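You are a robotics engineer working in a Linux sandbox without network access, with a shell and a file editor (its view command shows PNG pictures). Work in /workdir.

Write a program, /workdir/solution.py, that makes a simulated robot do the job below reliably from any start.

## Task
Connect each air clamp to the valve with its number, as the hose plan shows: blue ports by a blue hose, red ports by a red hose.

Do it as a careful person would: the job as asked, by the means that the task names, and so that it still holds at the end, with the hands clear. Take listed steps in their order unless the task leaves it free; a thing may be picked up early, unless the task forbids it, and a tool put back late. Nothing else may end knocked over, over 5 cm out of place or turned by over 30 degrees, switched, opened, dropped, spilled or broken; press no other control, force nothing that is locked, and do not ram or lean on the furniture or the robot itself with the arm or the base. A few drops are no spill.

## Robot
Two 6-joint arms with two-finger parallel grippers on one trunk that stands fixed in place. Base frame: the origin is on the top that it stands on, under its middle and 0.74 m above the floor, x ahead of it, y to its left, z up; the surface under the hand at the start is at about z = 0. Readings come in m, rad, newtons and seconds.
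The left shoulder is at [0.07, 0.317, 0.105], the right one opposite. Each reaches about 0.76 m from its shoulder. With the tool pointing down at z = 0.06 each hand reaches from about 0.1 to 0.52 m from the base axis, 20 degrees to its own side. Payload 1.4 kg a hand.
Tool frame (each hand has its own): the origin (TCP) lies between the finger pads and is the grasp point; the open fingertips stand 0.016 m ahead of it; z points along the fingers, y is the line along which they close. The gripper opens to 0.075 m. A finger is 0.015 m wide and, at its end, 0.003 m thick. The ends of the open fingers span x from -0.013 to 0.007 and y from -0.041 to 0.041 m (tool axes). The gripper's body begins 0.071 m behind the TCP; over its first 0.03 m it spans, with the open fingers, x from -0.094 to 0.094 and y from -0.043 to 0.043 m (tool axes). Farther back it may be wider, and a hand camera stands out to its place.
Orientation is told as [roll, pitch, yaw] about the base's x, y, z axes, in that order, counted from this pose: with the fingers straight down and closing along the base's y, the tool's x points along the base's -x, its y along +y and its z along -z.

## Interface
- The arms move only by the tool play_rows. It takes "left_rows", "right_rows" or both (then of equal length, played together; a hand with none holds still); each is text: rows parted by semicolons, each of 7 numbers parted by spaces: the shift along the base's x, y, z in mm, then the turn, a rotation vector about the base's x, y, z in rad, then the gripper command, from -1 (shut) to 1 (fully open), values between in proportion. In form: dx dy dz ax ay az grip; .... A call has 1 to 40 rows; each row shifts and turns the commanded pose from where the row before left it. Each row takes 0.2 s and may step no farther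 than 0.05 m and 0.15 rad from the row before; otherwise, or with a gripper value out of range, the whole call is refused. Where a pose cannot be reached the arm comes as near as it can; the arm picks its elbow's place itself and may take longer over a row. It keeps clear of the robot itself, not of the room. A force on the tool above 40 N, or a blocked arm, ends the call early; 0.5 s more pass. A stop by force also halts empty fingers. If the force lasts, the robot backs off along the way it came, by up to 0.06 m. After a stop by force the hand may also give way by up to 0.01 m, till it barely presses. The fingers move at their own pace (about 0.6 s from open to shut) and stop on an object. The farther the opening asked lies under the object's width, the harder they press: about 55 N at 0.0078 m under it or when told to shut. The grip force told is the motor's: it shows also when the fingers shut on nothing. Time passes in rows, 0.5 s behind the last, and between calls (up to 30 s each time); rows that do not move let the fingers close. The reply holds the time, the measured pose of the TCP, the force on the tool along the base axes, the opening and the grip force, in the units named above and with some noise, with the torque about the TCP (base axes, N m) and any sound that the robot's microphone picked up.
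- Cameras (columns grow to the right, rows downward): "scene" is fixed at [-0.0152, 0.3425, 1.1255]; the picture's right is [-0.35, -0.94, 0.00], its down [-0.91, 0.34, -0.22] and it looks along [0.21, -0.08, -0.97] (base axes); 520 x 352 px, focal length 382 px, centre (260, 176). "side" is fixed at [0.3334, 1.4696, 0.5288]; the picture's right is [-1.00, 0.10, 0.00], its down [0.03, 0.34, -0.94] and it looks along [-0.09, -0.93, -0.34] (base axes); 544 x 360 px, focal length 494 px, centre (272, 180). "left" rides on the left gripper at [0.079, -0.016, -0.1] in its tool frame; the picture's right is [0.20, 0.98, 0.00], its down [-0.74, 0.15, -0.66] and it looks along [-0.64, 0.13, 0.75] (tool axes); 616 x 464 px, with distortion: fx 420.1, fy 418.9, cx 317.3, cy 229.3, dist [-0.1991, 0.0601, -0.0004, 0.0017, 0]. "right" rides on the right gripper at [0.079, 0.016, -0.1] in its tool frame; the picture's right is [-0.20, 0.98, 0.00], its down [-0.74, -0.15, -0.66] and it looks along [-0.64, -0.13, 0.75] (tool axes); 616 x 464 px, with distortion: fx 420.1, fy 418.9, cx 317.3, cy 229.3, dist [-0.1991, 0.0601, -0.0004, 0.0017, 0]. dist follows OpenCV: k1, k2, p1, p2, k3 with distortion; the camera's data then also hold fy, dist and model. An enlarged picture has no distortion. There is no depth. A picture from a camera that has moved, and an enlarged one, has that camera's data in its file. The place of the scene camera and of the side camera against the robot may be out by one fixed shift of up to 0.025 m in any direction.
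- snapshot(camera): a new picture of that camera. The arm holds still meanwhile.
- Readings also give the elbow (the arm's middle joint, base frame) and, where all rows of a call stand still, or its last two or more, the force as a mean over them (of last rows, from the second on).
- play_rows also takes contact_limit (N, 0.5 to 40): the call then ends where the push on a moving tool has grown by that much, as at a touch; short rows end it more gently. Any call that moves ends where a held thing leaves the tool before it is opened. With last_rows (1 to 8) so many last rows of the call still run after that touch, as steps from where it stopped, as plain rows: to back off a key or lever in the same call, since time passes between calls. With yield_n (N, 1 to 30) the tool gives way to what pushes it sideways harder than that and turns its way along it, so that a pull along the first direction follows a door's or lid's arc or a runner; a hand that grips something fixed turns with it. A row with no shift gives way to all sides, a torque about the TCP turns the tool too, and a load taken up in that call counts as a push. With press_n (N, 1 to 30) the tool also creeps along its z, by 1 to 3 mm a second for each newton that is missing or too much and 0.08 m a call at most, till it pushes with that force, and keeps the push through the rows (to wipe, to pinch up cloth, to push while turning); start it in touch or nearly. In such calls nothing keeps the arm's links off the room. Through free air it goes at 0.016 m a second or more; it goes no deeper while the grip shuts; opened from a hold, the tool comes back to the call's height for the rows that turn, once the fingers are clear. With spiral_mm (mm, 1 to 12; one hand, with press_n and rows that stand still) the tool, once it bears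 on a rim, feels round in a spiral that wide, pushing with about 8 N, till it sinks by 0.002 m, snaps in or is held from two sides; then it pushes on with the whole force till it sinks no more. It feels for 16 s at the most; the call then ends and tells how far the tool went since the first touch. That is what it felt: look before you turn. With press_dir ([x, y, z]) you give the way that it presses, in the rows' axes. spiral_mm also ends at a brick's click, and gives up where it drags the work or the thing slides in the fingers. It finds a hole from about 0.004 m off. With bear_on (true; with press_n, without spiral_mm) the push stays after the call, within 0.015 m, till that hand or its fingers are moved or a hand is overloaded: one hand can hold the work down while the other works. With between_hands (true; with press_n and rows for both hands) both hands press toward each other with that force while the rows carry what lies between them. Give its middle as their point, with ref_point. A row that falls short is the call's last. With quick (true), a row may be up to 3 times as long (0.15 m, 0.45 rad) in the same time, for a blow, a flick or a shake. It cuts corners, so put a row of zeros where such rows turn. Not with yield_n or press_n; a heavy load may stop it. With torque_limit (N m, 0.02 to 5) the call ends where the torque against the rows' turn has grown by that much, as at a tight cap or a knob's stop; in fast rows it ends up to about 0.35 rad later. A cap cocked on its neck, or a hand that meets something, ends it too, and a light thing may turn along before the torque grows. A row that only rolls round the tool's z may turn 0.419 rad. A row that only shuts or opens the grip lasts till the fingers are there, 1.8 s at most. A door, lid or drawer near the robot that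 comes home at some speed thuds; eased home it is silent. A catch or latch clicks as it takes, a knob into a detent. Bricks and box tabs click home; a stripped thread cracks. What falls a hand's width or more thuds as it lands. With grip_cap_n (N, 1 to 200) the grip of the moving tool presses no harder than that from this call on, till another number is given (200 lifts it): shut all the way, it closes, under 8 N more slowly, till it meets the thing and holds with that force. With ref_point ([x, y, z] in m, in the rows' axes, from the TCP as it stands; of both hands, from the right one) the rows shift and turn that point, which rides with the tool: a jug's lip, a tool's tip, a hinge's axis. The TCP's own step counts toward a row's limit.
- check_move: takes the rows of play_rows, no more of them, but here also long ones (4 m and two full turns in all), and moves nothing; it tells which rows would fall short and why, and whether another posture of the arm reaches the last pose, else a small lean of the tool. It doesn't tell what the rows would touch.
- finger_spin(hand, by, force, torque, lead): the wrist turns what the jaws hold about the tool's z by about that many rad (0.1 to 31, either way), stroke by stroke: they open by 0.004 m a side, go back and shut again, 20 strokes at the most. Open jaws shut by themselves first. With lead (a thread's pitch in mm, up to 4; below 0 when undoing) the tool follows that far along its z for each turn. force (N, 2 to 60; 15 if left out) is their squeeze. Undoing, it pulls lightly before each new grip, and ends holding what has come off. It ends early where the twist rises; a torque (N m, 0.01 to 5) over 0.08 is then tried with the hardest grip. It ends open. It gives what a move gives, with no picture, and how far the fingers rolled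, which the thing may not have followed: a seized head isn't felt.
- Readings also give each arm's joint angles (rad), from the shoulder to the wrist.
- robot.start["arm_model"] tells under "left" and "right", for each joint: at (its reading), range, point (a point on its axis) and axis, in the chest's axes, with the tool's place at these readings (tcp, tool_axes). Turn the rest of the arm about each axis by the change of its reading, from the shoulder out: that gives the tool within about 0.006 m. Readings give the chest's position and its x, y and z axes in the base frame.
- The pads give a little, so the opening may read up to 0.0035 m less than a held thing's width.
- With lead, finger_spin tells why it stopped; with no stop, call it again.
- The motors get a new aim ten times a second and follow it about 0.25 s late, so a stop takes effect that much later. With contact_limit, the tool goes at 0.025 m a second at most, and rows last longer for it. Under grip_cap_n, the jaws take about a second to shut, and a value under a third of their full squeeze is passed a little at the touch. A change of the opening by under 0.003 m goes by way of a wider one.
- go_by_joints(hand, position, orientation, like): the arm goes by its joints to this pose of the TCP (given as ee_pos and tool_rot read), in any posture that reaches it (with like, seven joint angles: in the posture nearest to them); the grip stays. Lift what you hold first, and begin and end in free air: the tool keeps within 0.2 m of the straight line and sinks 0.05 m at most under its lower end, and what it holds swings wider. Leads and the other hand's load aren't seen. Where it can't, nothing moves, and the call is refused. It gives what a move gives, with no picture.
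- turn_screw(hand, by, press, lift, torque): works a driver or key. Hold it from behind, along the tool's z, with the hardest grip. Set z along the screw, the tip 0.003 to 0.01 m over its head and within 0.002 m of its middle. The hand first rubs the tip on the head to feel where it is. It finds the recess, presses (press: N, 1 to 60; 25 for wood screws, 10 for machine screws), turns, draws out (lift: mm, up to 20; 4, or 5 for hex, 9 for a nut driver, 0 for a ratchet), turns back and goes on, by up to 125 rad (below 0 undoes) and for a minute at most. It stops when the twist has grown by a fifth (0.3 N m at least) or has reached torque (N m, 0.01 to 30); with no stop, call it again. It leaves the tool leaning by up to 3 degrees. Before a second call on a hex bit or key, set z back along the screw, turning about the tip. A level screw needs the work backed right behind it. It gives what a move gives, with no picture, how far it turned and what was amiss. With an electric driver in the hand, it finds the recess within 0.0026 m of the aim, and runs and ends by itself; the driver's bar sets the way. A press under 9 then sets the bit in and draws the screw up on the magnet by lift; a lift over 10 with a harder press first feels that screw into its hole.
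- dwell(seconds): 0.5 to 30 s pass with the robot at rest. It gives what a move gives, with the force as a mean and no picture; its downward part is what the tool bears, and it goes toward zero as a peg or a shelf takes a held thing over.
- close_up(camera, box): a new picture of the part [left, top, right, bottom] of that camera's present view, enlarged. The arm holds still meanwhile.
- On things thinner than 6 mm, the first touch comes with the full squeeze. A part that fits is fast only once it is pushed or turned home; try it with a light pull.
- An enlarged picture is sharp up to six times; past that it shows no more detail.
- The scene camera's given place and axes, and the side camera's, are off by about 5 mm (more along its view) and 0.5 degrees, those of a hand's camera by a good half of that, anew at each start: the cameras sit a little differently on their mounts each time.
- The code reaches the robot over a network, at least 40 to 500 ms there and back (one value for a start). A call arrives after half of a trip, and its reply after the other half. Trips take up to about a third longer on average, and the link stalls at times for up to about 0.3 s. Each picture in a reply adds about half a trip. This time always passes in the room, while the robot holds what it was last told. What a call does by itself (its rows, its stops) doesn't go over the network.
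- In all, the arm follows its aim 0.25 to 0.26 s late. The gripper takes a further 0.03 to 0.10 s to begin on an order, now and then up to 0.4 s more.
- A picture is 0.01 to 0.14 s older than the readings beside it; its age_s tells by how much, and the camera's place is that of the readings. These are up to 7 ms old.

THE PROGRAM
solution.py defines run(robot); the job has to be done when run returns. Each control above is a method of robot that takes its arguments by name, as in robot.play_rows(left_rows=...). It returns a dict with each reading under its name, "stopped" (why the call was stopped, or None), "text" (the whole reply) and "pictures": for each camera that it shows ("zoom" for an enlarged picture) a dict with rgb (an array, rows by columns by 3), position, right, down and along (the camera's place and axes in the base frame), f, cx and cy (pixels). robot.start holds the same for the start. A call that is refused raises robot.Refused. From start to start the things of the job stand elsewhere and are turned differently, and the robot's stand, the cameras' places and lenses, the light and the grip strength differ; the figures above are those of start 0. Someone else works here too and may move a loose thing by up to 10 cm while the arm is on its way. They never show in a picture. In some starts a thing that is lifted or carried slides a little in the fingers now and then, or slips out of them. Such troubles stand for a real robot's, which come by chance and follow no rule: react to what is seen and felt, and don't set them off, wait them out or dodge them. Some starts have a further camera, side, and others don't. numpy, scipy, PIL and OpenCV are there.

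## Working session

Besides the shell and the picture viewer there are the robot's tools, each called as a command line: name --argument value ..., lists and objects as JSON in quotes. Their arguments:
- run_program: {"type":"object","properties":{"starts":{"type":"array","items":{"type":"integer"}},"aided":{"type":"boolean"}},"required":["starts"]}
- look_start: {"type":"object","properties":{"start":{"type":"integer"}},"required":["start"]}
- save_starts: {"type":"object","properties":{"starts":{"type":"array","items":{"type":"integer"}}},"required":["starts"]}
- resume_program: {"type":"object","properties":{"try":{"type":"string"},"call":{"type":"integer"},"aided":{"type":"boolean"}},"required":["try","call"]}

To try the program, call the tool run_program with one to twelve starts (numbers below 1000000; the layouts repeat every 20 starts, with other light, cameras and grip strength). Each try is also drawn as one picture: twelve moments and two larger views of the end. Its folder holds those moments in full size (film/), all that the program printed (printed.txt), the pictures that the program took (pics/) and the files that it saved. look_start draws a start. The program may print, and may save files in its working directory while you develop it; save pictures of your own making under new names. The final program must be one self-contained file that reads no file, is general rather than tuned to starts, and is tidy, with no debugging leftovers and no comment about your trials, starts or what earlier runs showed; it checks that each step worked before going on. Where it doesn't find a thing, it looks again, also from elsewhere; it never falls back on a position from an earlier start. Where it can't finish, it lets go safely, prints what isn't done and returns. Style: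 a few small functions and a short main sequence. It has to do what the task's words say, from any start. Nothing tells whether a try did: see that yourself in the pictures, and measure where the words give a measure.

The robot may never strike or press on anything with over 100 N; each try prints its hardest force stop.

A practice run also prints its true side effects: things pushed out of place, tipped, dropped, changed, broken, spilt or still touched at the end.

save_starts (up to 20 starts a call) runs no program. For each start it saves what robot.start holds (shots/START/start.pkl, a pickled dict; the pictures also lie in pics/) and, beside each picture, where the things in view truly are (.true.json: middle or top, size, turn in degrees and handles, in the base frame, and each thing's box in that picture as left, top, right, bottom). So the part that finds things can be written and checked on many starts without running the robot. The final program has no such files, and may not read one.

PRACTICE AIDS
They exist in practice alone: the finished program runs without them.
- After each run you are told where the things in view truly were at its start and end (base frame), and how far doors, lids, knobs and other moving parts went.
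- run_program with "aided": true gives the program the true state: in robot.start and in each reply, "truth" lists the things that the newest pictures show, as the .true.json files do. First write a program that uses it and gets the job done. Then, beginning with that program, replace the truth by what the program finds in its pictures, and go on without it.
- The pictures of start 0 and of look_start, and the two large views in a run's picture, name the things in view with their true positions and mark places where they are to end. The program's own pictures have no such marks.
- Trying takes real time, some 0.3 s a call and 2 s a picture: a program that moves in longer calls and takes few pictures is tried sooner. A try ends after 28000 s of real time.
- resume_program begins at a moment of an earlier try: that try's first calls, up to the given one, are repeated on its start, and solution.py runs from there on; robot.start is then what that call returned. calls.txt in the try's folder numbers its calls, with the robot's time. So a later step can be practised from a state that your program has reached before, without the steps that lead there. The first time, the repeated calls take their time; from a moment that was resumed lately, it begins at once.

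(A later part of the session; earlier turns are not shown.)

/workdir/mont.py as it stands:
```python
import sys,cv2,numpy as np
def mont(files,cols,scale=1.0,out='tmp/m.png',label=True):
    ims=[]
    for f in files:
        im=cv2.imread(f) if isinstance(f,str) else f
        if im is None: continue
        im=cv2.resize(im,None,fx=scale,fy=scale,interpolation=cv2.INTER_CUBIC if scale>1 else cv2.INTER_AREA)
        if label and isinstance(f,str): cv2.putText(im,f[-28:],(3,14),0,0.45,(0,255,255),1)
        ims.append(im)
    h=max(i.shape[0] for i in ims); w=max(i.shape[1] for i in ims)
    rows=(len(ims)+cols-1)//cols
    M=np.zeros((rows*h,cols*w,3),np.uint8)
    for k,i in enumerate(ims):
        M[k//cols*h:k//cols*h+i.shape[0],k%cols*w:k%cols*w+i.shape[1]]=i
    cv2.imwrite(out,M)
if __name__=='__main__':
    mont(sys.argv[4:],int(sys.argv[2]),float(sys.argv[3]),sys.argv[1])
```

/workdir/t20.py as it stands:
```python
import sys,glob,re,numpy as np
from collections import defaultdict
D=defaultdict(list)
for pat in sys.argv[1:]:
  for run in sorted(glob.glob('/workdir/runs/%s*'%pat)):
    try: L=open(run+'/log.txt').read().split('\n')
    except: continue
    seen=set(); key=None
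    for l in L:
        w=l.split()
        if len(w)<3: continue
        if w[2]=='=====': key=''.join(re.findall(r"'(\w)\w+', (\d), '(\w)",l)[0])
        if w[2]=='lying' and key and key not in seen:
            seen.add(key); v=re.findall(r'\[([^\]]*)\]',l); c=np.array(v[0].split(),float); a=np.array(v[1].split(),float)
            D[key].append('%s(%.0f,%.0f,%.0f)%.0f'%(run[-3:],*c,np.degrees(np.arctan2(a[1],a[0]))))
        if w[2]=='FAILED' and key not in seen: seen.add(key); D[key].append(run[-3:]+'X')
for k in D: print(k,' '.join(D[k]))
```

```bash
cd /workdir && cat src/d_steps.py
```

```text
def ball(centre, radius):
    return centre + radius * np.r_[np.eye(3), -np.eye(3)]


def apart(a, b):
    return np.linalg.norm(a.centre - b.centre)


def side_of(key):
    return np.sign(2.5 - key[1])


def swivel(held):
    """The angle of a held plug against the fingers: positive with its tip on the camera's side."""
    return np.arctan2(held.axis[0], held.axis[2])


def tip_of(plug):
    return plug.centre + TIP * plug.axis


def loose_plugs(arm, view, middle, half, colour, least=0.63):
    """The plugs of this colour in the picture that stand in no port."""
    seated = [PORTS[key] + 0.016 * UP for key in arm.filled if key[2] == colour]
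    return [plug for plug in spot_plugs(view, middle, half, colour, least)
            if all(np.linalg.norm(view.along_ray(plug.centre, place[2]) - place) > 0.012 for place in seated)]


def survey(arm, key, first):
    """Looks over a port's side of the table from one place after another, at last also from aside. Gives the plugs of its colour seen so far."""
    side, arm.loose = side_of(key), []
    middles = sorted(np.c_[LOOKOUTS * [1, side], np.zeros(len(LOOKOUTS))], key=lambda place: np.linalg.norm(place - first))
    stations = [(middle, 0) for middle in middles[:4]] + [(np.array([x, side * 0.2, 0]), 0.7) for x in (0.03, -0.1)]
    for middle, slant in stations + [(middle, 0) for middle in middles[4:]]:
        view = arm.look_at(middle + arm.dice.normal(0, 0.01, 3), 0.35, way=unit(arm.dice.normal(0, 0.1, 3) - UP - side * slant * Y))
        dev.save("survey", view.rgb)  #D
        for plug in loose_plugs(arm, view, middle * [1, 1, 0], 0.25, "blue") + loose_plugs(arm, view, middle * [1, 1, 0], 0.25, "red"):
            if side * plug.centre[1] > -0.1 * (height(plug.centre) > 0) and all(apart(plug, other) > 0.012 + 0.01 * (plug.colour == other.colour) for other in arm.loose):
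                arm.loose.append(plug)
        dev.log("survey", " ".join("%s(%.0f,%.0f,%.0f)%.0f" % (p.colour[0], *(p.centre * 1000), np.degrees(azimuth(p.axis))) for p in arm.loose))  #D
        yield [plug for plug in arm.loose if plug.colour == key[2]]


def find_plugs(arm, key, spares):
    """The loose plugs of the hose for this port. The side's other hose of that colour is kept in spares for the nearer clamp."""
    kind, n, colour = key
    row = side_of(key) * 0.25 * Y
    spare = spares.setdefault((side_of(key), colour), row + np.outer([-0.04, 0], X) + {"blue": -0.2, "red": 0.18}[colour] * X)
    if n in (2, 3):
        first = spare.mean(0) if kind == "clamp" else row - 0.07 * X
        return next((plugs for plugs in survey(arm, key, first) if plugs), [])

    def mismatch(pair):
        a, b = pair
        return abs(apart(a, b) - 0.04) + 0.02 * np.linalg.norm(a.axis - b.axis) + 0.1 * np.linalg.norm(a.centre + b.centre - spare.sum(0))
    for plugs in survey(arm, key, row + 0.4 * spare.mean(0) * X):
        if len(plugs) >= (4 if kind == "clamp" else 3):
            pair = min(combinations(plugs, 2), key=mismatch)
            spare[:] = [plug.centre for plug in pair]
            return [plug for plug in plugs if all(plug is not other for other in pair)]
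    return [plug for plug in plugs if np.linalg.norm(spare - plug.centre, axis=1).min() > 0.13]


def seat(R):
    """How a plug that lies on the ground comes to sit between fingers that touch the ground beside it."""
    down = -R[..., 2, :]
    axis = unit(np.cross(Y, down))
    return Plug(None, UP * (((down @ CORNERS.T).max(-1) - REST) / down[..., 2])[..., None] + 0.0035 * axis, axis)


def gap_for(skew):
    """How wide the fingers open for a plug that lies askew by this angle."""
    return 2 * SLEEVE_R / np.cos(skew) + 0.015 * np.tan(np.abs(skew)) + 0.008


def grasp_pose(arm, plug, loath=0.1):
    """A pose that takes the plug by its sleeve, as well in line with it and leaning as far toward its tip as the hand can."""
    skews, leans, tilts = DEG * np.mgrid[-65:66:5, -47.5:33:5, -30:31:10].reshape(3, -1)
    R, error = attitude(azimuth(plug.axis) + skews, leans, tilts), np.clip(plug.centre[2] - height(plug.centre) - REST, -0.005, 0.005) * UP
    p = plug.centre - error - np.einsum("nij,nj->ni", R, seat(R).centre) + 0.015 * np.sin(skews)[:, None] ** 2 * R[:, :, 0] * [1, 1, 0]
    cost = np.abs(skews) + 4 * skews ** 2 + 2 * np.abs(tilts) - 1.0 * leans + loath * Rotation.from_matrix(R @ arm.pose()[1].T).magnitude()
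    pose = arm.choose(p, R, cost, opening=gap_for(skews))
    return pose and (pose[0] + error, pose[1])


def measure_lying(arm, plug):
    """Looks closely at a plug that lies in view."""
    view = arm.look(ball(plug.centre, 0.05))
    near = loose_plugs(arm, view, plug.centre, 0.045, plug.colour, 0.45)
    dev.dump("lying", (view.picture, view.eye, view.axes, plug, dev.S["truth"], arm.errors))  #D
    guess = min(near, key=lambda other: apart(other, plug), default=plug)
    guesses = [guess._replace(axis=unit(guess.axis * [1, 1, 0] + slope * UP)) for slope in (0, -0.6, 0.4)]
    plug, support = fit_plug(view, guesses, plug_outline, lambda c, a: np.c_[(c - guess.centre) / [0.01, 0.01, 0.003], a[:, 2] / 0.15])
    dev.log("lying", plug.centre * 1000, plug.axis, support, len(near), dev.truth(arm, plug))  #D
    if support < 0.35 and not near:
        raise Failed("the plug is not where it was")
    return plug if support > 0.35 else guess


def measure_held(arm, points=np.zeros((0, 3))):
    """Measures how the plug sits between the fingers. The picture also shows the points."""
    (p, R), (eye, axes), held = arm.pose(), arm.lens(), arm.held
    view, across = arm.look(np.r_[ball(p + R @ (held.centre + 0.005 * X), 0.03), points]), np.cross(Y, held.axis)
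    dev.dump("held", (view.picture, *arm.lens(), held, dev.S["truth"], arm.errors, arm.pose()))  #D
    for slides, changes in (([0], (0, -20, 20)), ((-0.007, 0.007), (0, -25, 25))):
        guesses = [Plug(held.colour, held.centre + slide * held.axis, turn(Y, change * DEG) @ held.axis) for slide in slides for change in changes]
        seen, support = fit_plug(View(view.picture, eye, axes), guesses, held_outline, lambda c, a: np.c_[
            (c - held.centre * [1, 0, 1]) / [0.005, 0.001, 0.005], (c - held.centre) @ across / 0.0005, a[:, 1] / 0.02])
        dev.log("held", seen.centre * 1000, "phi %.0f was %.0f" % (np.degrees(swivel(seen)), np.degrees(swivel(held))), "support", support, dev.truth(arm, seen, True))  #D
        if support > 0.3:
            arm.held = seen._replace(axis=held.axis if abs(swivel(seen) - swivel(held)) < 3 * DEG else seen.axis)
            return view
    raise Failed("the plug is not seen between the fingers")


def take(arm, held, R):
    """Shuts the fingers on the plug that lies between them like held, lifts it and sees how it sits."""
    arm.grip(0, grip_cap_n=200)
    if not 0.011 < arm.width < 0.0165:
        raise Failed("the fingers did not close on the plug")
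    arm.held = held
    arm.shift(0.04 * unit(UP - R[2, 1] * R[:, 1]), step=0.02)
    measure_held(arm)


def hover(arm, plug):
    """Brings the open fingers over a lying plug and looks at it. Gives the plug and the pose that takes it."""
    pose, arm.opening = grasp_pose(arm, plug), 0.036
    for looks in range(3):
        if not pose:
            break
        p, R = pose
        above = p + (0.035 + 0.5 * (height(p, 0.035) - height(p))) * unit(UP - R[2, 1] * R[:, 1])
        arm.travel(above, R, level=0.1 if looks else 0.19)
        plug = measure_lying(arm, plug)
        pose = grasp_pose(arm, plug, 1.5)
        if pose and np.linalg.norm(pose[0] - p) < 0.025 and Rotation.from_matrix(pose[1] @ R.T).magnitude() < 16 * DEG:
            return plug, *pose
    raise Failed("the plug is out of reach")


def pick(arm, plug):
    """Takes a lying plug by its sleeve and lifts it. One that lies against an edge is first drawn away from it."""
    plug, p, R = hover(arm, plug)
    skew, across = np.arcsin(abs(plug.axis @ R[:, 1])), unit(R[:, 1] * [1, 1, 0])
    arm.grip(min(gap_for(skew), 0.075))
    arm.settle(p + 0.017 * unit(UP - R[2, 1] * R[:, 1]), R, contact_limit=15)
    arm.touch_down(p, R)
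    dev.log("touch", (arm.pose()[0] - p) * 1000, arm.pose()[0][2] * 1000, "skew %.0f lean %.0f tilt %.0f" % (np.degrees(skew), *np.degrees(np.arcsin(R[2, :2]))))  #D
    edges = [height(plug.centre + way * arm.opening / 2 * across, 0.006) for way in (1, -1)]
    if edges[0] != edges[1]:
        away = np.sign(edges[1] - edges[0]) * across
        arm.shift(0.012 * away - 0.002 * UP, step=0.004)
        p = p + 0.014 * away
        arm.touch_down(p, R)
        dev.log("raked", (arm.pose()[0] - p) * 1000)  #D
    if arm.pose()[0][2] > p[2] + 0.007:
        raise Failed("a finger could not get down beside the plug")
    take(arm, seat(R)._replace(colour=plug.colour), R)


def well_held(arm):
    """Whether the plug is nearly enough in line with the fingers to be pushed into a port."""
    if swivel(arm.held) < 35 * DEG or not -0.004 < (arm.held.centre - PAD) @ arm.held.axis < 0.011:
        raise Failed("the plug does not sit well between the fingers")
    return swivel(arm.held) < 76 * DEG


def swivelled(held, axis):
    """The held plug after it has turned between the pads to this axis."""
    return held._replace(centre=held.centre + (PAD - held.centre) @ held.axis * (held.axis - axis), axis=axis)


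def lay(arm, key, stray=0.0):
    """Lays the held plug flat on a free spot of the table where the hand can lean over it. Gives the hand's attitude."""
    held, (here, axes) = arm.held, arm.pose()
    x, y, headings = np.mgrid[-0.2:0.15:0.02, 0.23:0.36:0.02, 0:2 * np.pi:10 * DEG].reshape(3, -1)
    spots, ways = np.c_[x, side_of(key) * y, np.full(len(x), REST)], turn(UP, headings) @ X
    flat, leaning = attitude(headings, np.clip(90 * DEG - swivel(held), -40 * DEG, LEAN)), attitude(headings, LEAN)
    cost = 12 * np.linalg.norm(spots - here - arm.dice.normal(0, stray, 3), axis=1) + np.abs(wrap(headings - azimuth(axes @ held.axis)))
    cost += 100 * (height(spots + 0.02 * ways, 0.015) + height(spots - 0.02 * ways, 0.015)) + 40 * np.maximum(-0.08 - x, 0) * (key[1] in (1, 4))
    for other in arm.loose:
        cost += sum(weight * np.maximum(0.045 - np.linalg.norm(spots - back * ways - other.centre, axis=1), 0) for back, weight in ((0, 150), (0.05, 40)))
    if key[0] == "valve":
        cost += 50 * np.maximum(np.linalg.norm(spots - PORTS["clamp", key[1], key[2]], axis=1) - 0.26, 0)
    pose = arm.choose(spots - flat @ held.centre + 0.003 * UP, flat, cost + arm.strain(spots - leaning @ seat(leaning[0]).centre, leaning))
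    if not pose:
        raise Failed("there is no room to set the plug down")
    p, R = pose
    arm.travel(p + 0.017 * UP, R, level=0.07 if abs(here[1]) > 0.2 else 0.18)
    arm.touch_down(p - 0.003 * UP, R)
    dev.log("set down", p * 1000, "h%.0f" % np.degrees(azimuth(R[:, 0])), (arm.pose()[0] - p) * 1000)  #D
    return R


def reseat(arm, key, stray):
    """Brings the plug more in line with the fingers: they loosen and lean over while it lies on the table."""
    flat = lay(arm, key, stray)
    attitudes = attitude(azimuth(flat[:, 0]), np.linspace(np.arcsin(flat[2, 0]), LEAN, 6))
    spot = arm.pose()[0] + flat @ seat(flat).centre
    places = [spot - R @ seat(R).centre for R in attitudes]
    colour = arm.held.colour
    arm.grip(0, grip_cap_n=8)
    arm.follow([arm.posture(p, R) for p, R in zip(places, attitudes)])
    arm.touch_down(places[-1] - 0.002 * UP, attitudes[-1])
    dev.log("reseat", (arm.pose()[0] - places[-1]) * 1000, "loose 8")  #D
    arm.grip(0.0165)
    take(arm, seat(attitudes[-1])._replace(colour=colour), attitudes[-1])


def downward(R, slope):
    """A step down that also goes to the camera's side by slope."""
    return slope * unit(R[..., 0] * [1, 1, 0]) - UP


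def tilt_of(held, R):
    return swivel(held) + np.arcsin(R[2, 0])


def port_attitude(arm, key, shunned):
    """The hand's attitude at a port: leaning so that the held plug stands as upright as there is room for."""
    headings, leans = DEG * np.mgrid[0:360:5, 20:61:2.5].reshape(2, -1)
    R, tilts = attitude(headings, -leans), swivel(arm.held) - leans
    p = PORTS[key] - DEPTH * UP - np.einsum("nij,nj->ni", R, tip_of(swivelled(arm.held, -R[..., 2, :])))
    cost = 4 * np.abs(tilts - 4 * DEG) + 0.7 * np.abs(wrap(headings - HEADING[key[0]][key[1]] * DEG))
    cost += sum(2 * np.exp(-(wrap(headings - heading) / 0.4) ** 2) for heading in shunned)
    pose = arm.choose(p, R, np.where(arm.joints(p - 0.05 * R[:, :, 2], R)[1] > 0.03, cost, np.inf), 0.008)
    if not pose:
        raise Failed("the port is out of reach")
    return pose[1]


def standing(arm, key):
    """The plug that stands in this port, how high it is over its seat, and the share of its outline that the picture bears out."""
    view = arm.look(ball(PORTS[key] + 0.015 * UP, 0.03))
    port = fit_ring(view, key)[0]
    home = port + (TIP - DEPTH) * UP
    guesses = [Plug(key[2], home + rise * UP, -UP) for rise in (0, 0.006)]
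    plug, support = fit_plug(view, guesses, held_outline if arm.held else plug_outline, lambda c, a: np.c_[(c - home) / [0.001, 0.001, 0.01], a[:, :2] / 0.07])
    dev.log("gap" if arm.held else "standing", key, (plug.centre - home) * 1000, support)  #D
    return plug, plug.centre[2] - home[2], support


def straighten(arm, R):
    """Swivels the plug, whose tip is caught in the port, upright between the loosened fingers."""
    held = swivelled(arm.held, -R[..., 2, :])
    p = arm.pose()[0] + R @ (tip_of(arm.held) - tip_of(held))
    arm.grip(0, grip_cap_n=15)
    arm.push(p, R, 8 * downward(R, 0.9))
    dev.log("pivot", (arm.pose()[0] - p) @ attitude(azimuth(R[:, 0])) * [1000, 1000, -1000])  #D
    arm.grip(0, grip_cap_n=200)
    arm.push(arm.pose()[0], R, 8 * downward(R, 0.2))
    arm.held = held
    measure_held(arm)


def enter(arm, port, R):
    """Sets the plug's tip onto the port, presses lightly and stands the plug upright. Tells whether it went in."""
    p, slope = port - R @ tip_of(arm.held), np.tan(tilt_of(arm.held, R))
    arm.settle(p - 0.006 * downward(R, 0.12), R)
    arm.heard -= {"snap"}
    arm.off = lambda: (arm.pose()[0] + R @ tip_of(arm.held) - port) @ attitude(azimuth(R[:, 0])) * [1000, 1000, -1000]  #D
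    dev.log("before", arm.off(), "tilt %.0f" % np.degrees(np.arccos(-(R @ arm.held.axis)[2])), "soft", 15)  #D
    arm.push(p + 0.002 * downward(R, 0.12), R, 0 * UP)
    dev.log("near", arm.off())  #D
    arm.push(arm.pose()[0], R, 5 * downward(R, 0.12))
    dev.log("caught", arm.off())  #D
    arm.push(arm.pose()[0], R, 8 * downward(R, slope), step=0.005)
    dev.log("press 9", arm.off())  #D
    for _ in range(2):
        if tilt_of(arm.held, R) > 10 * DEG:
            straighten(arm, R)
            dev.log("straight", arm.off())  #D
    return (arm.pose()[0] + R @ tip_of(arm.held))[2] < port[2] - 0.0055 and tilt_of(arm.held, R) < 15 * DEG


def press_home(arm, key, R):
    """Pushes the entered plug home, harder and rocking it if it binds. Tells whether it clicked or is seen to be home."""
    tip = tip_of(arm.held)
    place = (arm.pose()[0] + R @ tip) * [1, 1, 0] + (TOP - DEPTH) * UP
    for force, rock, sway in ((16, 0, 0), (21, 0, 0), (24, -2, 0), (24, 2, 3), (24, 1, -3)):
        A = R @ turn(Y, rock * DEG) @ turn(np.cross(Y, arm.held.axis), sway * DEG)
        stopped = arm.push(place - A @ tip, A, force * downward(R, 0.2), step=0.005)["stopped"]
        dev.log("press", force, rock, sway, arm.off(), arm.heard)  #D
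        if stopped or "snap" in arm.heard or (arm.pose()[0] + A @ tip)[2] > TOP - 0.01:
            break
    if not stopped:
        arm.push(place - A @ tip, A, -2 * UP, step=0.02)
    if "snap" in arm.heard:
        return True
    _, gap, support = standing(arm, key)
    return gap < 0.0015 and support > 0.4


def release(arm, key, R):
    """Lets go and looks whether the plug is home. One that stands high is taken again and pressed. Tells whether it is home."""
    for _ in range(3):
        arm.grip(0.026, grip_cap_n=200)
        arm.shift(-0.05 * R[:, 2], step=0.02)
        plug, gap, support = standing(arm, key)
        if gap < 0.0013 and support > 0.4 or "snap" in arm.heard and support < 0.5:
            return True
        if support < 0.3:
            raise Failed("the plug fell out of its port")
        held = Plug(key[2], PAD - 0.005 * R[2] + 0.002 * np.cross(Y, R[2]), -R[2])
        arm.settle(plug.centre - R @ held.centre, R, contact_limit=15)
        arm.grip(0)
        arm.held = held
        measure_held(arm)
        if not press_home(arm, key, R):
            break
    return False


def plug_in(arm, key, port, R):
    """Pushes the held plug into the port seen at this place and lets go. Tells how far it got."""
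    try:
        if not enter(arm, port, R):
            return "missed"
        if not press_home(arm, key, R):
            return "stuck"
    except Failed:
        if arm.held:
            raise
    return "home" if release(arm, key, R) else "stuck"


def insert(arm, key):
    """Brings the held plug to its port and plugs it in. Tells whether its hold was good enough for that."""
    shunned, R, sweep = [], None, 0.04
    for ahead, aside in ((1, 0), (0, 0), (1, 1.5), (1, -1.5), (-1.5, 0), (3, 0), (-3, 0)):
        if not well_held(arm):
            return False
        before, R = R, port_attitude(arm, key, shunned)
        p = PORTS[key] + 0.014 * UP - R @ tip_of(arm.held)
        if before is None or abs(wrap(azimuth(R[:, 0]) - azimuth(before[:, 0]))) > 0.3:
            arm.travel(p - sweep * R[:, 2] + (0.04 - sweep) * UP, R, level=LEVEL[key[0]])
        arm.settle(p, R)
        port, sight = fit_ring(measure_held(arm, ball(PORTS[key], 0.02)), key)
        dev.log("ring", key, "h%.0f b%.0f" % (np.degrees(azimuth(R[:, 0])), np.degrees(np.arcsin(R[2, 0]))), (port - PORTS[key]) * 1000, sight)  #D
        if sight < 0.4 and len(shunned) < 2:
            shunned.append(azimuth(R[:, 0]))
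        elif well_held(arm):
            outcome = plug_in(arm, key, (port if sight > 0.25 else PORTS[key]) + turn(UP, azimuth(R[:, 0])) @ [ahead, aside, 0] / 1000, R)
            if outcome == "home":
                arm.filled.add(key)
                return True
            dev.log("MISSED", outcome)  #D
            if not arm.held:
                break
            arm.push(arm.pose()[0], R, 0 * UP, step=0.02)
            arm.shift(0.025 * UP, step=0.01)
            measure_held(arm)
            if outcome == "stuck" or aside < 0:
                R, sweep = None, 0.02 - sweep
    raise Failed("the plug did not click in")
```

```bash
cd /workdir && cat src/z_main.py dev.py
```

```text
def connect(arm, key, spares):
    """Fetches a plug of the right hose and pushes it into this port."""
    arm.grip(0.075)
    plugs = find_plugs(arm, key, spares)
    if not plugs:
        raise Failed("its plug was not found")
    plug = max(plugs, key=lambda plug: plug.centre[0] + bool(grasp_pose(arm, plug)))
    arm.loose = [other for other in arm.loose if other is not plug]
    pick(arm, plug)
    for stray in (0, 0.02, 0.04):
        if insert(arm, key):
            return
        reseat(arm, key, stray)
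    if insert(arm, key):
        return
    raise Failed("its plug does not sit well between the fingers")


def let_go(arm, key):
    """Frees the hand after a failed step."""
    try:
        if arm.held:
            lay(arm, key, 0.04)
    except Failed:
        pass
    arm.grip(0.03, grip_cap_n=200)
    arm.shift(0.04 * UP)


def run(robot):
    arm, spares = dev.resume(robot, Arm, calibrate)
    for key in [(kind, n, colour) for n, colour in HOSES[dev.FIRST:] for kind in ("clamp", "valve")]:
        for _ in range(6):
            if key not in arm.filled and dev.S['t'] < dev.TIME:
                dev.checkpoint(arm, spares, key)  #D
                try:
                    connect(arm, key, spares)
                except Failed as reason:
                    dev.log("FAILED", key, reason)  #D
                    dev.side(arm, True)  #D
                    let_go(arm, key)
        if key not in arm.filled or len(arm.filled) >= dev.LIMIT:
            break
    print("stopped at", key, len(arm.filled))
    dev.save("top", arm.look_at(np.array([0, 0.0, 0.05]), 0.42).rgb)  #D
    dev.side(arm, True)  #D
"""development logging"""
import numpy as np, cv2, pickle, os, time
np.set_printoptions(suppress=True,linewidth=200,precision=2)
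S=dict(calls=0,t=0,truth=[],n=0)
def fmt(a):
    if isinstance(a,np.ndarray): return np.array2string(a,precision=2 if np.abs(a).max()<10 else 1,separator=' ')
    if isinstance(a,float): return '%.2f'%a
    return str(a)
def log(*a):
    with open('log.txt','a') as f: f.write('%4d %6.1f '%(S['calls'],S['t'])+' '.join(fmt(x) for x in a)+'\n')
def seen(arm,reply):
    S['calls']+=1; S['t']=reply.get('time',S['t'])
    if 'left_ee_pos' in reply: arm.note(reply)
    if 'heard' in reply['text']: log('HEARD',[l for l in reply['text'].split('\n') if 'heard' in l])
    S['truth']=reply.get('truth',[])
def played(arm,rows,options,r):
    S['calls']+=1; S['t']=r['time']; p,R=arm.pose()
    extra=[l[:140] for l in r['text'].split('\n') if not l.startswith(('time','stops so','stopped','left_','right_','chest','left joints'))]
    hd=np.degrees(np.arctan2(-R[0,1],R[1,1])); hd=(180+hd)%360
    log('   .',len(rows),'p',p*1000,'h%.0f b%.0f'%(hd,np.degrees(np.arcsin(R[2,0]))),'F',r['left_force'],'M',r['left_moment'],'w%.1f g%.0f'%(arm.width*1000,r['left_grip_force']),options or '',(r['stopped'] or '')[:90],' | '.join(extra))
def save(name,im):
    os.makedirs('dbg',exist_ok=True); cv2.imwrite('dbg/%04d_%s.jpg'%(S['calls'],name),np.clip(im,0,255).astype(np.uint8)[:,:,::-1])
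def dump(name,obj):
    os.makedirs('dbg',exist_ok=True); pickle.dump(obj,open('dbg/%04d_%s.pkl'%(S['calls'],name),'wb'))
def state(arm):
    pickle.dump({k:v for k,v in arm.__dict__.items() if k not in('robot','off')},open('state.pkl','wb'))
def drawfit(view,c,A,outline,support,name='fit'):
    im=np.clip(view.rgb*1.3,0,255).astype(np.uint8).copy()
    for p in view.project(c+outline((view.eye-c)@A)[0]@A.T): cv2.circle(im,tuple(int(v) for v in p.round()),1,(0,255,0),-1)
    for p in S.get('edges',[]) if S.get('offline') else []: cv2.circle(im,tuple(int(v) for v in p.round()),2,(255,0,255),-1)
    cv2.putText(im,'%d s%.2f'%(S['calls'],support),(5,im.shape[0]-8),0,0.7,(255,255,0),2)
    S['im']=im
    if not S.get('offline'): save(name,im)
def truth(arm,plug,held=False):
    T=[t for t in S['truth'] if 'plug' in t['name']]
    if not T: return ''
    c,a=plug.centre,plug.axis
    if held: p,R=arm.pose(); c,a=p+R@c,R@a
    e=arm.errors; k=np.array([[np.cos(e[15]),-np.sin(e[15]),0],[np.sin(e[15]),np.cos(e[15]),0],[0,0,1]]); w=k@c+e[12:15]
    t=min(T,key=lambda t:np.linalg.norm(t['centre']-w))
    return 'TRUE %s yaw %s tilt %s | true-mine %s mine %s'%(t['centre'],t.get('yaw'),t.get('tilt'),fmt((t['centre']-w-0.0065*(k@a))*1000),'%.0f/%.0f'%(np.degrees(np.arctan2(a[1],a[0])+e[15])-90,np.degrees(np.arccos(-a[2]))))
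def side(arm,wide=False):
    cams=S['cams']
    for name in (('side','scene') if wide else ('side',)):
        if name not in cams: continue
        c=cams[name]; X=(np.array([0,0,0.05]) if wide else arm.pose()[0])+arm.errors[12:15]; d=X-c['position']; z=d@c['along']
        u=np.array([d@c['right']/z*c['f']+c['cx'],d@c['down']/z*c['f']+c['cy']]); h=c['f']*(0.24 if wide else 0.06)/z; H,W=c['rgb'].shape[:2]
        box=[max(0,u[0]-1.5*h),max(0,u[1]-h),min(W,u[0]+1.5*h),min(H,u[1]+h)]
        try: r=arm.robot.close_up(camera=name,box=[int(b) for b in box])
        except Exception as e: continue
        S['calls']+=1; save(name+('W' if wide else ''),r['pictures']['zoom']['rgb'])
LIMIT=int(open('/workdir/limit.txt').read())
def checkpoint(arm,spares,key):
    log('=====',key); os.makedirs('ck',exist_ok=True)
    pickle.dump(({k:v for k,v in arm.__dict__.items() if k not in('robot','off')},spares,{k:S[k] for k in('calls','t','cams')}),open('ck/%04d.pkl'%S['calls'],'wb'))
def resume(robot,Arm,calibrate):
    S['aided']='truth' in robot.start
    if robot.start['time']>1:
        d,spares,s=pickle.load(open('/workdir/'+open('/workdir/resume.txt').read().strip(),'rb')); arm=Arm.__new__(Arm); arm.__dict__.update(d); arm.robot=robot; S.update(s)
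        return arm,spares
    S['cams']=robot.start['pictures']; arm=Arm(robot); calibrate(arm)
    return arm,{}
def true_plug(arm,near):
    """true sleeve centre (fixture frame), tilt; aided only"""
    if not S.get('aided'): return None
    r=arm.robot.snapshot(camera='left'); seen(arm,r); e=arm.errors; K=np.array([[np.cos(e[15]),-np.sin(e[15]),0],[np.sin(e[15]),np.cos(e[15]),0],[0,0,1]])
    T=[t for t in r['truth'] if 'plug' in t['name']]
    if not T: return None
    t=min(T,key=lambda t:np.linalg.norm(t['centre']-(K@near+e[12:15])))
    return '%s tilt %s'%(fmt((K.T@(t['centre']-e[12:15]))*1000),t['tilt'])

def followed(arm,path,reply,start):
    with open('moves.txt','a') as f: f.write(' '.join('%.5f'%v for v in (S['calls'],bool(reply['stopped']),start is not None,*path[0],*path[-2],*path[-1],*arm.q))+'\n')
def judge(arm,PORTS):
    if not S.get('aided') or LIMIT<8: return
    T=[]
    for cam in ('scene','left'):
        T2=arm.robot.snapshot(camera=cam)['truth']
        if len(T2)>len(T): T=T2
    o=np.array([0.355,0.25,0]); hoses=[]
    for t in T:
        if t['name'].endswith('clamp hose'): hoses.append([t['name'][0]])
        elif 'plug' in t['name'] and hoses:
            c=np.array(t['centre']); k=min(PORTS,key=lambda k:np.linalg.norm(PORTS[k]+o-c)); d=np.linalg.norm((PORTS[k]+o-c)[:2])
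            hoses[-1].append('%s%d%s:%.0f'%(k[0][0],k[1],k[2][0],c[2]*1000) if d<0.006 else '(%.0f,%.0f,%.0f)'%tuple((c-o)*1000))
    print(' | '.join(' '.join(h) for h in hoses))
TIME=1300; FIRST=0
```

```bash
cd /workdir && cat src/b_calib.py src/c_plugs.py
```

```text
def tint(rgb, colour):
    """How blue, red or brassy the pixels are."""
    r, g, b = np.moveaxis(rgb, -1, 0)
    if colour == "blue":
        return (b - np.maximum(r, 0.9 * g)) / (b + 12)
    if colour == "red":
        return (r - np.maximum(g, b)) / (r + 12) - 0.1
    return np.minimum((g - b) / (g + 12), 1.3 * (g / (r + 1) - 0.45))


def find_rings(view, middle, half, colour, step=0.0005):
    """The coloured rings round the ports in a square of the picture, the clearest first."""
    rgb, places = view.patch(middle, half + 0.016, step)
    slope = np.gradient(cv2.GaussianBlur(tint(rgb, colour), (0, 0), 0.0005 / step), step * 1000)
    size = np.hypot(*slope)
    offset = np.mgrid[-0.016:0.016 + step / 2:step, -0.016:0.016 + step / 2:step]
    radius = np.hypot(*offset) + 1e-9
    rims = np.exp(-((radius - 0.0057) / 0.0008) ** 2) - np.exp(-((radius - 0.0115) / 0.0008) ** 2)
    score = sum(cv2.filter2D(s * size / (size ** 2 + 0.04 ** 2), -1, rims * o / radius / np.abs(rims).sum())
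                for s, o in zip(slope, offset))
    peaks = np.argwhere(((score == ndimage.maximum_filter(score, 21)) & (score > 0.3))[1:-1, 1:-1]) + 1
    found = []
    for j, i in sorted(peaks, key=lambda peak: -score[tuple(peak)]):
        a, b, c = np.array([score[j, i - 1:i + 2], score[j - 1:j + 2, i], np.full(3, 0)]).T
        found.append((places[j, i] + step / 2 * (a - c) / np.minimum(a - 2 * b + c, -1e-9), score[j, i]))
    return found


def clear_rings(view, middle):
    return [(colour, place) for colour in ("blue", "red")
            for place, score in find_rings(view, middle, 0.22, colour) if score > 0.5]


def match_rings(rings, shift=np.zeros(3), angle=0.0):
    """The ports that the rings belong to, if the fixture lies shifted and turned like this."""
    T = turn(UP, angle)
    return [(port, place) for (_, _, colour), port in PORTS.items() for seen, place in rings
            if seen == colour and np.linalg.norm(T @ port + shift - place) < 0.022]


def fit_errors(arm):
    """Fits the arm's errors to all the rings and fingertips that it has seen."""
    def misfit(errors):
        parts = [errors[:6] / 0.03, errors[6:9] / 0.006, errors[9:12] / 0.004, errors[14:15] / 0.005]
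        parts += [(arm.view(arm.camera, q, errors).project(ports) - pixels).ravel() for q, ports, pixels in arm.rings]
        if arm.tips is not None:
            parts.append(3 * (View(arm.camera, *arm.lens(errors)).project(FINGERTIPS) - arm.tips).ravel())
        return np.concatenate(parts)
    arm.errors = least_squares(misfit, arm.errors, loss="soft_l1", x_scale=0.01).x
    dev.log("errors", np.degrees(arm.errors[:9]), arm.errors[9:] * 1000, "rms", np.std(misfit(arm.errors)[13:]), [len(r[1]) for r in arm.rings])  #D


def learn(arm, view, matches):
    if len(matches) >= 3:
        ports, places = map(np.array, zip(*matches))
        arm.rings.append((arm.q, ports, view.project(places)))


def find_fixture(arm):
    """Looks round in front of the arm till it sees the pattern of the sixteen rings."""
    shoulder = arm.chain.point[0] * [1, 1, 0]
    for reach, bearing in ((0.3, -10), (0.3, -35), (0.3, 15), (0.42, -10), (0.35, -60), (0.35, 40)):
        middle = shoulder + turn(UP, bearing * DEG) @ [reach, 0, TOP]
        view = arm.look_at(middle, 0.38, np.pi + bearing * DEG, -20 * DEG)
        rings, guesses = clear_rings(view, middle), []
        for blue, red in ((a, b) for first, a in rings for second, b in rings if (first, second) == ("blue", "red")):
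            for kind, n, colour in PORTS:
                if colour == "blue" and abs(np.linalg.norm(red - blue) - 0.033) < 0.006:
                    angle = wrap(azimuth(red - blue) - azimuth(PORTS[kind, n, "red"] - PORTS[kind, n, "blue"]))
                    shift = blue - turn(UP, angle) @ PORTS[kind, n, "blue"]
                    guesses.append((match_rings(rings, shift, angle), [*shift, angle]))
        matches, place = max(guesses, key=lambda guess: len(guess[0]), default=([], None))
        if len(matches) >= 9:
            arm.errors[12:] = place
            learn(arm, view, matches)
            return view
    raise Failed("the fixture was not found")


def find_fingertips(arm, pictures):
    """The pixels of the open fingertips: they are what stays dark in all the pictures."""
    view, tips = View(dict(arm.camera, rgb=np.max(pictures, 0)), *arm.mount), []
    for tip in FINGERTIPS:
        rgb, places = view.patch(tip, 0.012, 0.0001, Y, unit(np.cross(Y, view.eye - tip)))
        grey = rgb.max(2)
        parts = ndimage.label(grey < np.percentile(grey, [5, 80]).mean())[0]
        finger = parts == np.bincount(parts[-1], parts[-1] > 0).argmax()
        top = np.argmax(finger.sum(1) >= 12)
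        tips.append(view.project(places[top][finger[top + 10]].mean(0)))
    return np.array(tips)


def calibrate(arm):
    """Finds the fixture, the arm's errors and the camera's colour cast."""
    view = find_fixture(arm)
    pictures = [arm.camera["rgb"], view.rgb]
    for x, y, heading, lean in ((-0.03, 0.12, 270, 15), (-0.02, 0.1, 225, -20), (0.1, 0, 180, -20),
                                (-0.02, -0.1, 135, -20), (-0.03, -0.12, 90, 15)):
        fit_errors(arm)
        view = arm.look_at(np.array([x, y, TOP]), 0.25, heading * DEG, lean * DEG)
        learn(arm, view, match_rings(clear_rings(view, TOP * UP)))
        pictures.append(view.rgb)
    arm.tips = find_fingertips(arm, pictures)
    fit_errors(arm)
    brightest = np.max(pictures, 0).max(2)
    grey = np.mean(pictures, 0)[brightest < np.percentile(brightest, 20)].mean(0)
    arm.gain = (grey[1] / grey * [1.06, 1, 0.92]).astype(np.float32)
    dev.log("gain", arm.gain, grey)  #D


def likeness(view, colour, centres, axes):
    """How much the picture looks like a plug at each of these poses, from 0 to 1."""
    across = unit(np.cross(axes, view.eye - centres))
    frames = np.stack([across, np.cross(across, axes), axes], 1)

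    def seen(lengths, radius, angles):
        local = np.array([(radius * np.sin(a), radius * np.cos(a), z / 1000) for z in lengths for a in DEG * np.array(angles)])
        rgb = view.colours(view.project(centres[:, None] + local @ frames))
        painted, warm = ((tint(rgb, colour) - 0.1) / 0.15).clip(0, 1), (tint(rgb, "brass") / 0.1 - 1).clip(0, 1)
        return painted.mean(1), (warm * (1 - painted)).mean(1), ((1 - warm) * (1 - painted)).mean(1)
    sleeve, flanks = seen((-7, -3, 3, 7), SLEEVE_R, (-40, 0, 40))[0], 1 - seen((-6, 0, 6), 0.0095, (-90, 90))[0]
    nut, tip = seen((12.5, 15), NUT_R, (-45, -15, 15, 45))[1], seen((21, 24, 27), 0.003, (0,))[2]
    hose = seen((-21, -25), 0.002, (0,))[0]
    return sleeve * (0.3 + 0.7 * flanks) * (0.55 * nut + 0.3 * tip + 0.15 * hose)


def spot_plugs(view, middle, half, colour, least):
    """Rough poses of the plugs that lie in a square of the picture, the clearest first."""
    rgb, places = view.patch(middle, half, 0.001)
    thick, found = cv2.GaussianBlur((tint(rgb, colour) > 0.2).astype(np.float32), (0, 0), 4), []
    x, y, headings, slopes = np.mgrid[-0.003:0.004:0.003, -0.003:0.004:0.003, 0:2 * np.pi:10 * DEG, -0.6:0.4:0.3].reshape(4, -1)
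    axes = attitude(headings, np.pi / 2 + slopes)[:, :, 2]
    for place in places[(thick == ndimage.maximum_filter(thick, 9)) & (thick > 0.65) & (thick < 0.9999)]:
        ray = view.along_ray(place, np.arange(0.2, 0.006, -0.001)[:, None])
        centre = ray[np.argmax(ray[:, 2] < height(ray) + REST + 0.0005)]
        scores = likeness(view, colour, centre + np.c_[x, y, 0 * x], axes) - 0.2 * np.abs(slopes) - 10 * np.hypot(x, y)
        if scores.max() > least and centre[2] < 0.07:
            found.append((scores.max(), Plug(colour, centre, axes[scores.argmax()])))
    return [plug for _, plug in sorted(found, key=lambda item: -item[0])]


def edges(*groups):
    """Joins groups of edge points, each given as points, tangents, outward ways, material and visibility."""
    arrays = [np.broadcast_arrays(points, unit(tangents), unit(outward), material, shown)
              for points, tangents, outward, material, shown in groups]
    return [np.concatenate([group[i][group[4][..., 0]] for group in arrays]) for i in range(4)]


def ring_outline(eye):
    rim = turn(UP, np.arange(0, 360, 9) * DEG) @ X
    return edges((0.0115 * rim, np.cross(UP, rim), rim, PAINT, True), (0.0057 * rim, np.cross(UP, rim), -rim, PAINT, True))


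def plug_outline(eye, flanks=True):
    """A plug's edges as seen from eye, in its own axes (z to the tip)."""
    front, nut_end, steps = unit(eye * [1, 1, 0]), SLEEVE + NUT, np.linspace(-1, 1, 8)[:, None]
    sides, rim = np.cross(UP, [front, -front])[:, None], turn(UP, np.linspace(-1, 1, 13)) @ front
    faces = turn(UP, np.arange(6) * 60 * DEG)[:, None] @ X
    across, seen, ahead = np.cross(UP, faces), dot(faces, eye)[..., None] > 0.866 * NUT_R, eye[2] > nut_end
    hexagon, corners = NUT_R * (0.866 * faces + 0.4 * steps[::2] * across), NUT_R * (0.866 * faces - 0.5 * across)
    aside = np.abs(hexagon @ sides[0].T)
    return edges(
        (SLEEVE_R * (sides + 0.05 * front) + 0.008 * steps * UP, UP, sides, PAINT, flanks),
        (SLEEVE_R * rim + SLEEVE * UP, np.cross(UP, rim), UP, PAINT, not ahead),
        (0.0062 * rim * np.sign(eye[2] + SLEEVE) - SLEEVE * UP, np.cross(UP, rim), -UP, PAINT, True),
        (hexagon + SLEEVE * UP, across, UP, PAINT, seen & ahead & (aside < 0.9 * SLEEVE_R)),
        (hexagon + nut_end * UP, across, UP, BRASS, (seen != ahead) & (seen | (aside > 0.004))),
        (corners + (SLEEVE + NUT / 2 + 0.0025 * steps) * UP, UP, corners, BRASS, seen != np.roll(seen, 1, 0)))


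def held_outline(eye):
    return plug_outline(eye, flanks=False)


def find_edges(view, colour, points, tangents, outward, brassy, reach):
    """For each point of an outline, the nearest end of its colour in the picture: pixels, normals and whether there is one."""
    pixels = view.project(points)
    normals = unit(view.project(points + 1e-4 * tangents) - pixels)[:, ::-1] * [1, -1]
    normals *= np.sign(dot(normals, view.project(points + 1e-4 * outward) - pixels))[:, None]
    steps = np.arange(-reach - 4, reach + 4.1, 0.5)
    rgb = view.colours(pixels[:, None] + steps[:, None] * normals[:, None])
    inside = np.where(brassy[:, :1], (tint(rgb, "brass") - 0.28) / 0.1, (tint(rgb, colour) - 0.08) / 0.12).clip(0, 1)
    ending, contrast = inside[:, :-16] - inside[:, 16:], np.linalg.norm(rgb[:, 6:-10] - rgb[:, 10:-6], axis=-1)
    steps, merit = steps[8:-8], np.clip(2 * ending - 0.6, 0, 1) * np.sqrt(contrast + 1)
    rows, best = np.arange(len(points)), (merit / (1 + (steps / reach) ** 2)).argmax(1).clip(1, len(steps) - 2)
    a, b, c = (contrast[rows, best + k] for k in (-1, 0, 1))
    offsets = steps[best] + 0.25 * ((a - c) / np.minimum(a - 2 * b + c, -1e-6)).clip(-1, 1)
    return pixels + offsets[:, None] * normals, normals, merit[rows, best] > 0


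def align(view, colour, outline, centre, axes, prior):
    """Slides an outline onto the picture's edges. Gives the share of it that the picture bears out, its centre and its axes."""
    per_mm = view.focal[0] / np.linalg.norm(centre - view.eye) / 1000
    nudges = 0.01 * np.eye(7, 6, -1)
    for reach in (6, 4, 2.5, 1.5, 1, 0.6, 0.5):
        points, tangents, outward, material = outline((view.eye - centre) @ axes)
        seen, normals, found = find_edges(view, colour, centre + points @ axes.T, tangents @ axes.T, outward @ axes.T,
                                          material, max(2, round(reach * per_mm)))
        for _ in range(4):
            c, A = centre + nudges[:, :3] / 1000, turn(nudges[:, 3:], DEG) @ axes
            gaps = dot(view.project(c[:, None] + points @ A.transpose(0, 2, 1)) - seen, normals) / max(0.15 * reach * per_mm, 0.5)
            strain = prior(c, A[:, :, 2])
            misfit = np.c_[gaps * np.sqrt(found / (1 + gaps[0] ** 2)), strain, nudges / 10]
            change = np.linalg.lstsq((misfit[1:] - misfit[0]).T / 0.01, -misfit[0], rcond=None)[0]
            centre, axes = centre + change[:3] / 1000, turn(change[3:], DEG) @ axes
    dev.S["edges"] = seen[found]  #D
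    return ((found / (1 + (gaps[0] / 1.5) ** 2)).sum() - 0.5 * (strain[0] ** 2).sum()) / len(points), centre, axes


def fit_plug(view, guesses, outline, prior):
    """The exact pose of a plug, starting from rough ones, and the share of its outline that the picture bears out."""
    fits = []
    for colour, centre, axis in guesses:
        across = unit(np.cross(axis, view.eye - centre))
        fits += [align(view, colour, outline, centre, np.c_[across, np.cross(axis, across), axis] @ turn(UP, roll * DEG), prior)
                 for roll in (0, 15, 30, 45)]
    support, centre, axes = max(fits, key=lambda fit: fit[0])
    dev.drawfit(view, centre, axes, outline, support)  #D
    return Plug(colour, centre, axes[:, 2]), support


def fit_ring(view, key):
    """The exact place of a port, and the share of its ring that is in sight."""
    port = PORTS[key]
    rings = find_rings(view, port, 0.01, key[2]) or [(port, 0)]
    support, centre, axes = align(view, key[2], ring_outline, rings[0][0], np.eye(3),
                                  lambda c, a: np.c_[(c - port) / [0.005, 0.005, 0.002], a[:, :2] / 0.005])
    dev.drawfit(view, centre, axes, ring_outline, support, "ring")  #D
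    return centre, support
```

```bash
cd /workdir && cat sm.py; python3 sm.py 038 | cut -c1-420; cat lg.sh; ls runs | tail -12
```

```text
import sys,glob,re
for run in sorted(glob.glob('/workdir/runs/%s*'%sys.argv[1])):
    try: L=[l for l in open(run+'/log.txt')]
    except: continue
    out=[];cur=None
    for l in L:
        w=l.split()
        if len(w)<3: continue
        if w[2]=='=====':
            k=re.findall(r"'(\w)\w+', (\d), '(\w)",l)[0]; k=''.join(k)
            if k!=cur: out.append(' '+k+'@'+w[0]+':'); cur=k
        elif not out: continue
        elif w[2]=='touch':
            sk=float(l.split('skew')[1].split()[0]); out[-1]+='p' if sk<20 else 'P'
        elif w[2]=='reseat': out[-1]+='r'
        elif w[2]=='MISSED': out[-1]+='m'
        elif w[2]=='press' and w[3]=='19' : out[-1]+='^'
        elif w[2]=='standing':
            z=float(re.findall(r'\[([^\]]*)\]',l)[0].split()[2]); out[-1]+='=' if z<2.5 else '=!%.0f'%z
        elif w[2]=='FAILED': out[-1]+='[%s]'%' '.join(l.split(')')[1].split()[-4:])
        if 'heard: ' in l and 'pop' in l: out[-1]+='<POP%s>'%w[0]
        if 'passed its limit' in l or 'blocked' in l: out[-1]+='<STOP%s>'%w[0]
        if 'thud' in l: out[-1]+='<thud>'
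    print(run.split('/')[-1],L[-1].split()[1]+'s',''.join(out))
038_start200 1120.3s  c1r@12:p= v1r@44:p= c1b@76:pr= v1b@118:pr[well between the fingers]p= c2r@193:pr[close on the plug]p= v2r@248:p[close on the plug]p<STOP301>= c2b@304:p= v2b@339:p= c4r@381:pr[close on the plug]pr= v4r@443:pr= c4b@483:pr[close on the plug]pmmr[well between the fingers]p= v4b@626:[is out of reach][is out of reach][is out of reach][is out of reach][is out of reach][is out of reach]
038_start201 445.6s  c1r@12:pr= v1r@48:p= c1b@84:pr= v1b@139:P= c2r@176:pr= v2r@212:[stopped on its way]p[close on the plug]p[close on the plug]p[close on the plug]p[close on the plug]p[close on the plug]
038_start202 960.2s  c1r@12:p= v1r@41:p= c1b@71:pr= v1b@112:p= c2r@143:pr<STOP184>mm= v2r@212:P= c2b@238:p= v2b@269:p= c4r@299:p= v4r@330:p= c4b@363:pr= v4b@403:p= c3r@436:pr<thud>[out of the fingers]P<STOP497>m= v3r@519:P[close on the plug]p[close on the plug]p[close on the plug]p[close on the plug]p[close on the plug]p[close on the plug]
038_start203 956.5s  c1r@12:p= v1r@50:pmmmm= c1b@132:p= v1b@174:pr[close on the plug]p= c2r@238:prmmm= v2r@309:p= c2b@337:p= v2b@368:p= c4r@395:pr= v4r@428:p= c4b@465:[stopped on its way]pr[close on the plug]p= v4b@536:[plug was not found][plug was not found][plug was not found][is out of reach][plug was not found][plug was not found]
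038_start204 495.3s  c1r@12:p= v1r@41:p= c1b@77:p= v1b@107:pr=[out of its port][is out of reach][is out of reach][plug was not found][plug was not found][plug was not found]
038_start205 1169.6s  c1r@12:pr= v1r@47:p= c1b@77:p= v1b@107:prm[seen between the fingers]p= c2r@195:pr[close on the plug]p= v2r@249:P= c2b@282:p= v2b@319:p=!3= c4r@360:prm= v4r@406:pr= c4b@449:p= v4b@476:P= c3r@506:[stopped on its way]pr<STOP557>== v3r@570:p= c3b@599:pmr[close on the plug]p[down beside the plug]pmr= v3b@716:p=
038_start206 1182.4s  c1r@12:p= v1r@44:p= c1b@71:pr[out of the fingers]prrr[close on the plug]p[close on the plug]p[close on the plug]pm= v1b@236:p<thud>= c2r@284:pr[close on the plug]p[down beside the plug]p[down beside the plug]p[down beside the plug]p[down beside the plug]p= v2r@395:P[close on the plug][is out of reach][is out of reach]P[close on the plug]P[seen between the fingers]Prrr= c2b@564:p= v2b@598:P[close
038_start207 1301.8s  c1r@12:p= v1r@45:p= c1b@73:prm= v1b@126:p= c2r@163:prm= v2r@213:p= c2b@241:p= v2b@272:pr= c4r@308:pr= v4r@342:p= c4b@376:pr[close on the plug]pm= v4b@469:P= c3r@500:pr[well between the fingers]p<STOP555>= v3r@558:P= c3b@593:pmrrrmmm[well between the fingers]pmrrr[well between the fingers]prrr[well between the fingers]pr=
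038_start208 853.7s  c1r@12:p= v1r@42:p= c1b@79:pr= v1b@118:prmr= c2r@196:pr[close on the plug]p= v2r@247:P= c2b@277:p= v2b@305:p= c4r@336:pr= v4r@369:p[down beside the plug]p= c4b@417:pr= v4b@457:P[close on the plug]P[close on the plug]P[out of the fingers][is out of reach][is out of reach][is out of reach]
038_start209 937.4s  c1r@12:p= v1r@38:p= c1b@67:pr= v1b@106:pm= c2r@160:pmm= v2r@214:p= c2b@245:p= v2b@279:pr[close on the plug]pr= c4r@341:pr= v4r@375:pr[well between the fingers]p<STOP423>[stopped on its way]<STOP426><POP428>P[seen between the fingers]<STOP445>pm= c4b@487:pr= v4b@520:P[close on the plug]P[close on the plug]P[close on the plug]P[close on the plug]P[close on the plug]P[close on the plug]
#!/bin/bash
# lg.sh run : non-move log lines
grep -v '^ *[0-9]* *[0-9.]*    \. ' /workdir/runs/$1/log.txt | grep -v ' errors ' | cut -c1-${2:-200}
037_start110
037_start111
038_start200
038_start201
038_start202
038_start203
038_start204
038_start205
038_start206
038_start207
038_start208
038_start209
```

```bash
cd /workdir && python3 sm.py 038_start206 | cut -c400-; python3 t20.py 038 | cut -c1-250; for s in 200 201 202 203 208 209; do ls runs/038_start$s/dbg/*top.jpg; done; python3 mont.py tmp/m.jpg 3 1 $(for s in 200 201 202 203 208 209; do ls runs/038_start$s/dbg/*top.jpg; done)
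```

```text
64:p= v2b@598:P[close on the plug]P[close on the plug]P[close on the plug]P[close on the plug]P[close on the plug]Pr[close on the plug]
c1r 200(-23,249,7)-101 201(-13,266,7)-123 202(-24,285,8)-61 203(-45,298,8)-93 204(-28,277,6)-62 205(-24,294,9)-99 206(-23,265,7)-86 207(-11,307,8)-84 208(-6,290,8)-80 209(-41,284,9)-72
v1r 200(-64,245,6)-171 201(-164,213,6)-172 202(-64,219,6)-161 203(-82,278,8)173 204(-69,219,8)-162 205(-70,266,8)171 206(-97,210,8)-160 207(-52,277,6)169 208(-55,251,8)-177 209(-76,245,7)-177
c1b 200(68,238,8)-87 201(160,216,7)-30 202(72,274,7)-91 203(74,269,6)-77 204(73,262,5)-81 205(76,260,8)-77 206(59,270,6)-86 207(71,276,7)-91 208(82,245,7)-90 209(41,302,8)-82
v1b 200(1,197,8)-179 201(28,331,9)71 202(-0,236,5)163 203(-5,203,8)-175 204(14,204,8)165 205(-6,204,9)-178 206(-51,263,15)162 207(2,234,5)154 208(8,200,11)170 209(-12,258,7)158
c2r 200(157,286,9)-103 201(173,279,10)-92 202(183,300,8)-78 203(217,261,8)-89 205(203,261,8)-108 206(206,262,9)-108 207(163,307,11)-75 208(220,273,10)-97 209(132,274,8)-70
v2r 200(-61,206,7)-21 201X 202(-11,240,7)5 203(28,214,8)-11 205(12,200,9)10 206(88,197,10)17 207(2,217,7)-5 208(27,219,6)0 209(28,223,7)-7
c2b 200(-188,155,8)-98 202(-170,272,8)-67 203(-166,266,10)-57 205(-205,227,10)-77 206(-16,216,7)-131 207(-199,242,9)-86 208(-126,244,8)-123 209(-248,187,9)-126
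v2b 200(-228,153,9)-149 202(-202,228,6)178 203(-200,208,7)-169 205(-236,201,8)-171 206(80,154,23)-8 207(-232,221,5)-175 208(-164,253,7)166 209(-199,152,9)-159
c4r 200(-19,-286,8)75 202(-69,-250,6)75 203(-18,-285,8)84 205(-52,-253,8)75 207(-42,-240,6)97 208(-14,-244,7)88 209(-8,-254,8)104
v4r 200(-64,-234,6)168 202(-103,-228,4)153 203(-64,-234,6)171 205(-87,-207,9)157 207(-94,-217,4)162 208(-66,-207,8)153 209(-39,-209,7)149
c4b 200(69,-282,10)101 202(56,-294,10)98 203X 205(49,-284,10)64 207(76,-297,10)95 208(73,-276,10)84 209(77,-271,9)112
v4b 200X 202(-48,-220,13)177 203X 205(5,-198,15)-13 207(39,-226,8)-14 208(24,-206,10)-15 209(0,-200,13)-16
c3r 202(154,-300,10)121 205X 207(192,-290,10)90
v3r 202(-24,-203,7)-9 205(32,-245,10)-1 207(-12,-206,12)7
c3b 205(-206,-179,10)109 207(-192,-162,8)97
v3b 205(-179,-266,10)-174
runs/038_start200/dbg/0669_top.jpg
runs/038_start201/dbg/0302_top.jpg
runs/038_start202/dbg/0628_top.jpg
runs/038_start203/dbg/0679_top.jpg
runs/038_start208/dbg/0550_top.jpg
runs/038_start209/dbg/0626_top.jpg
```

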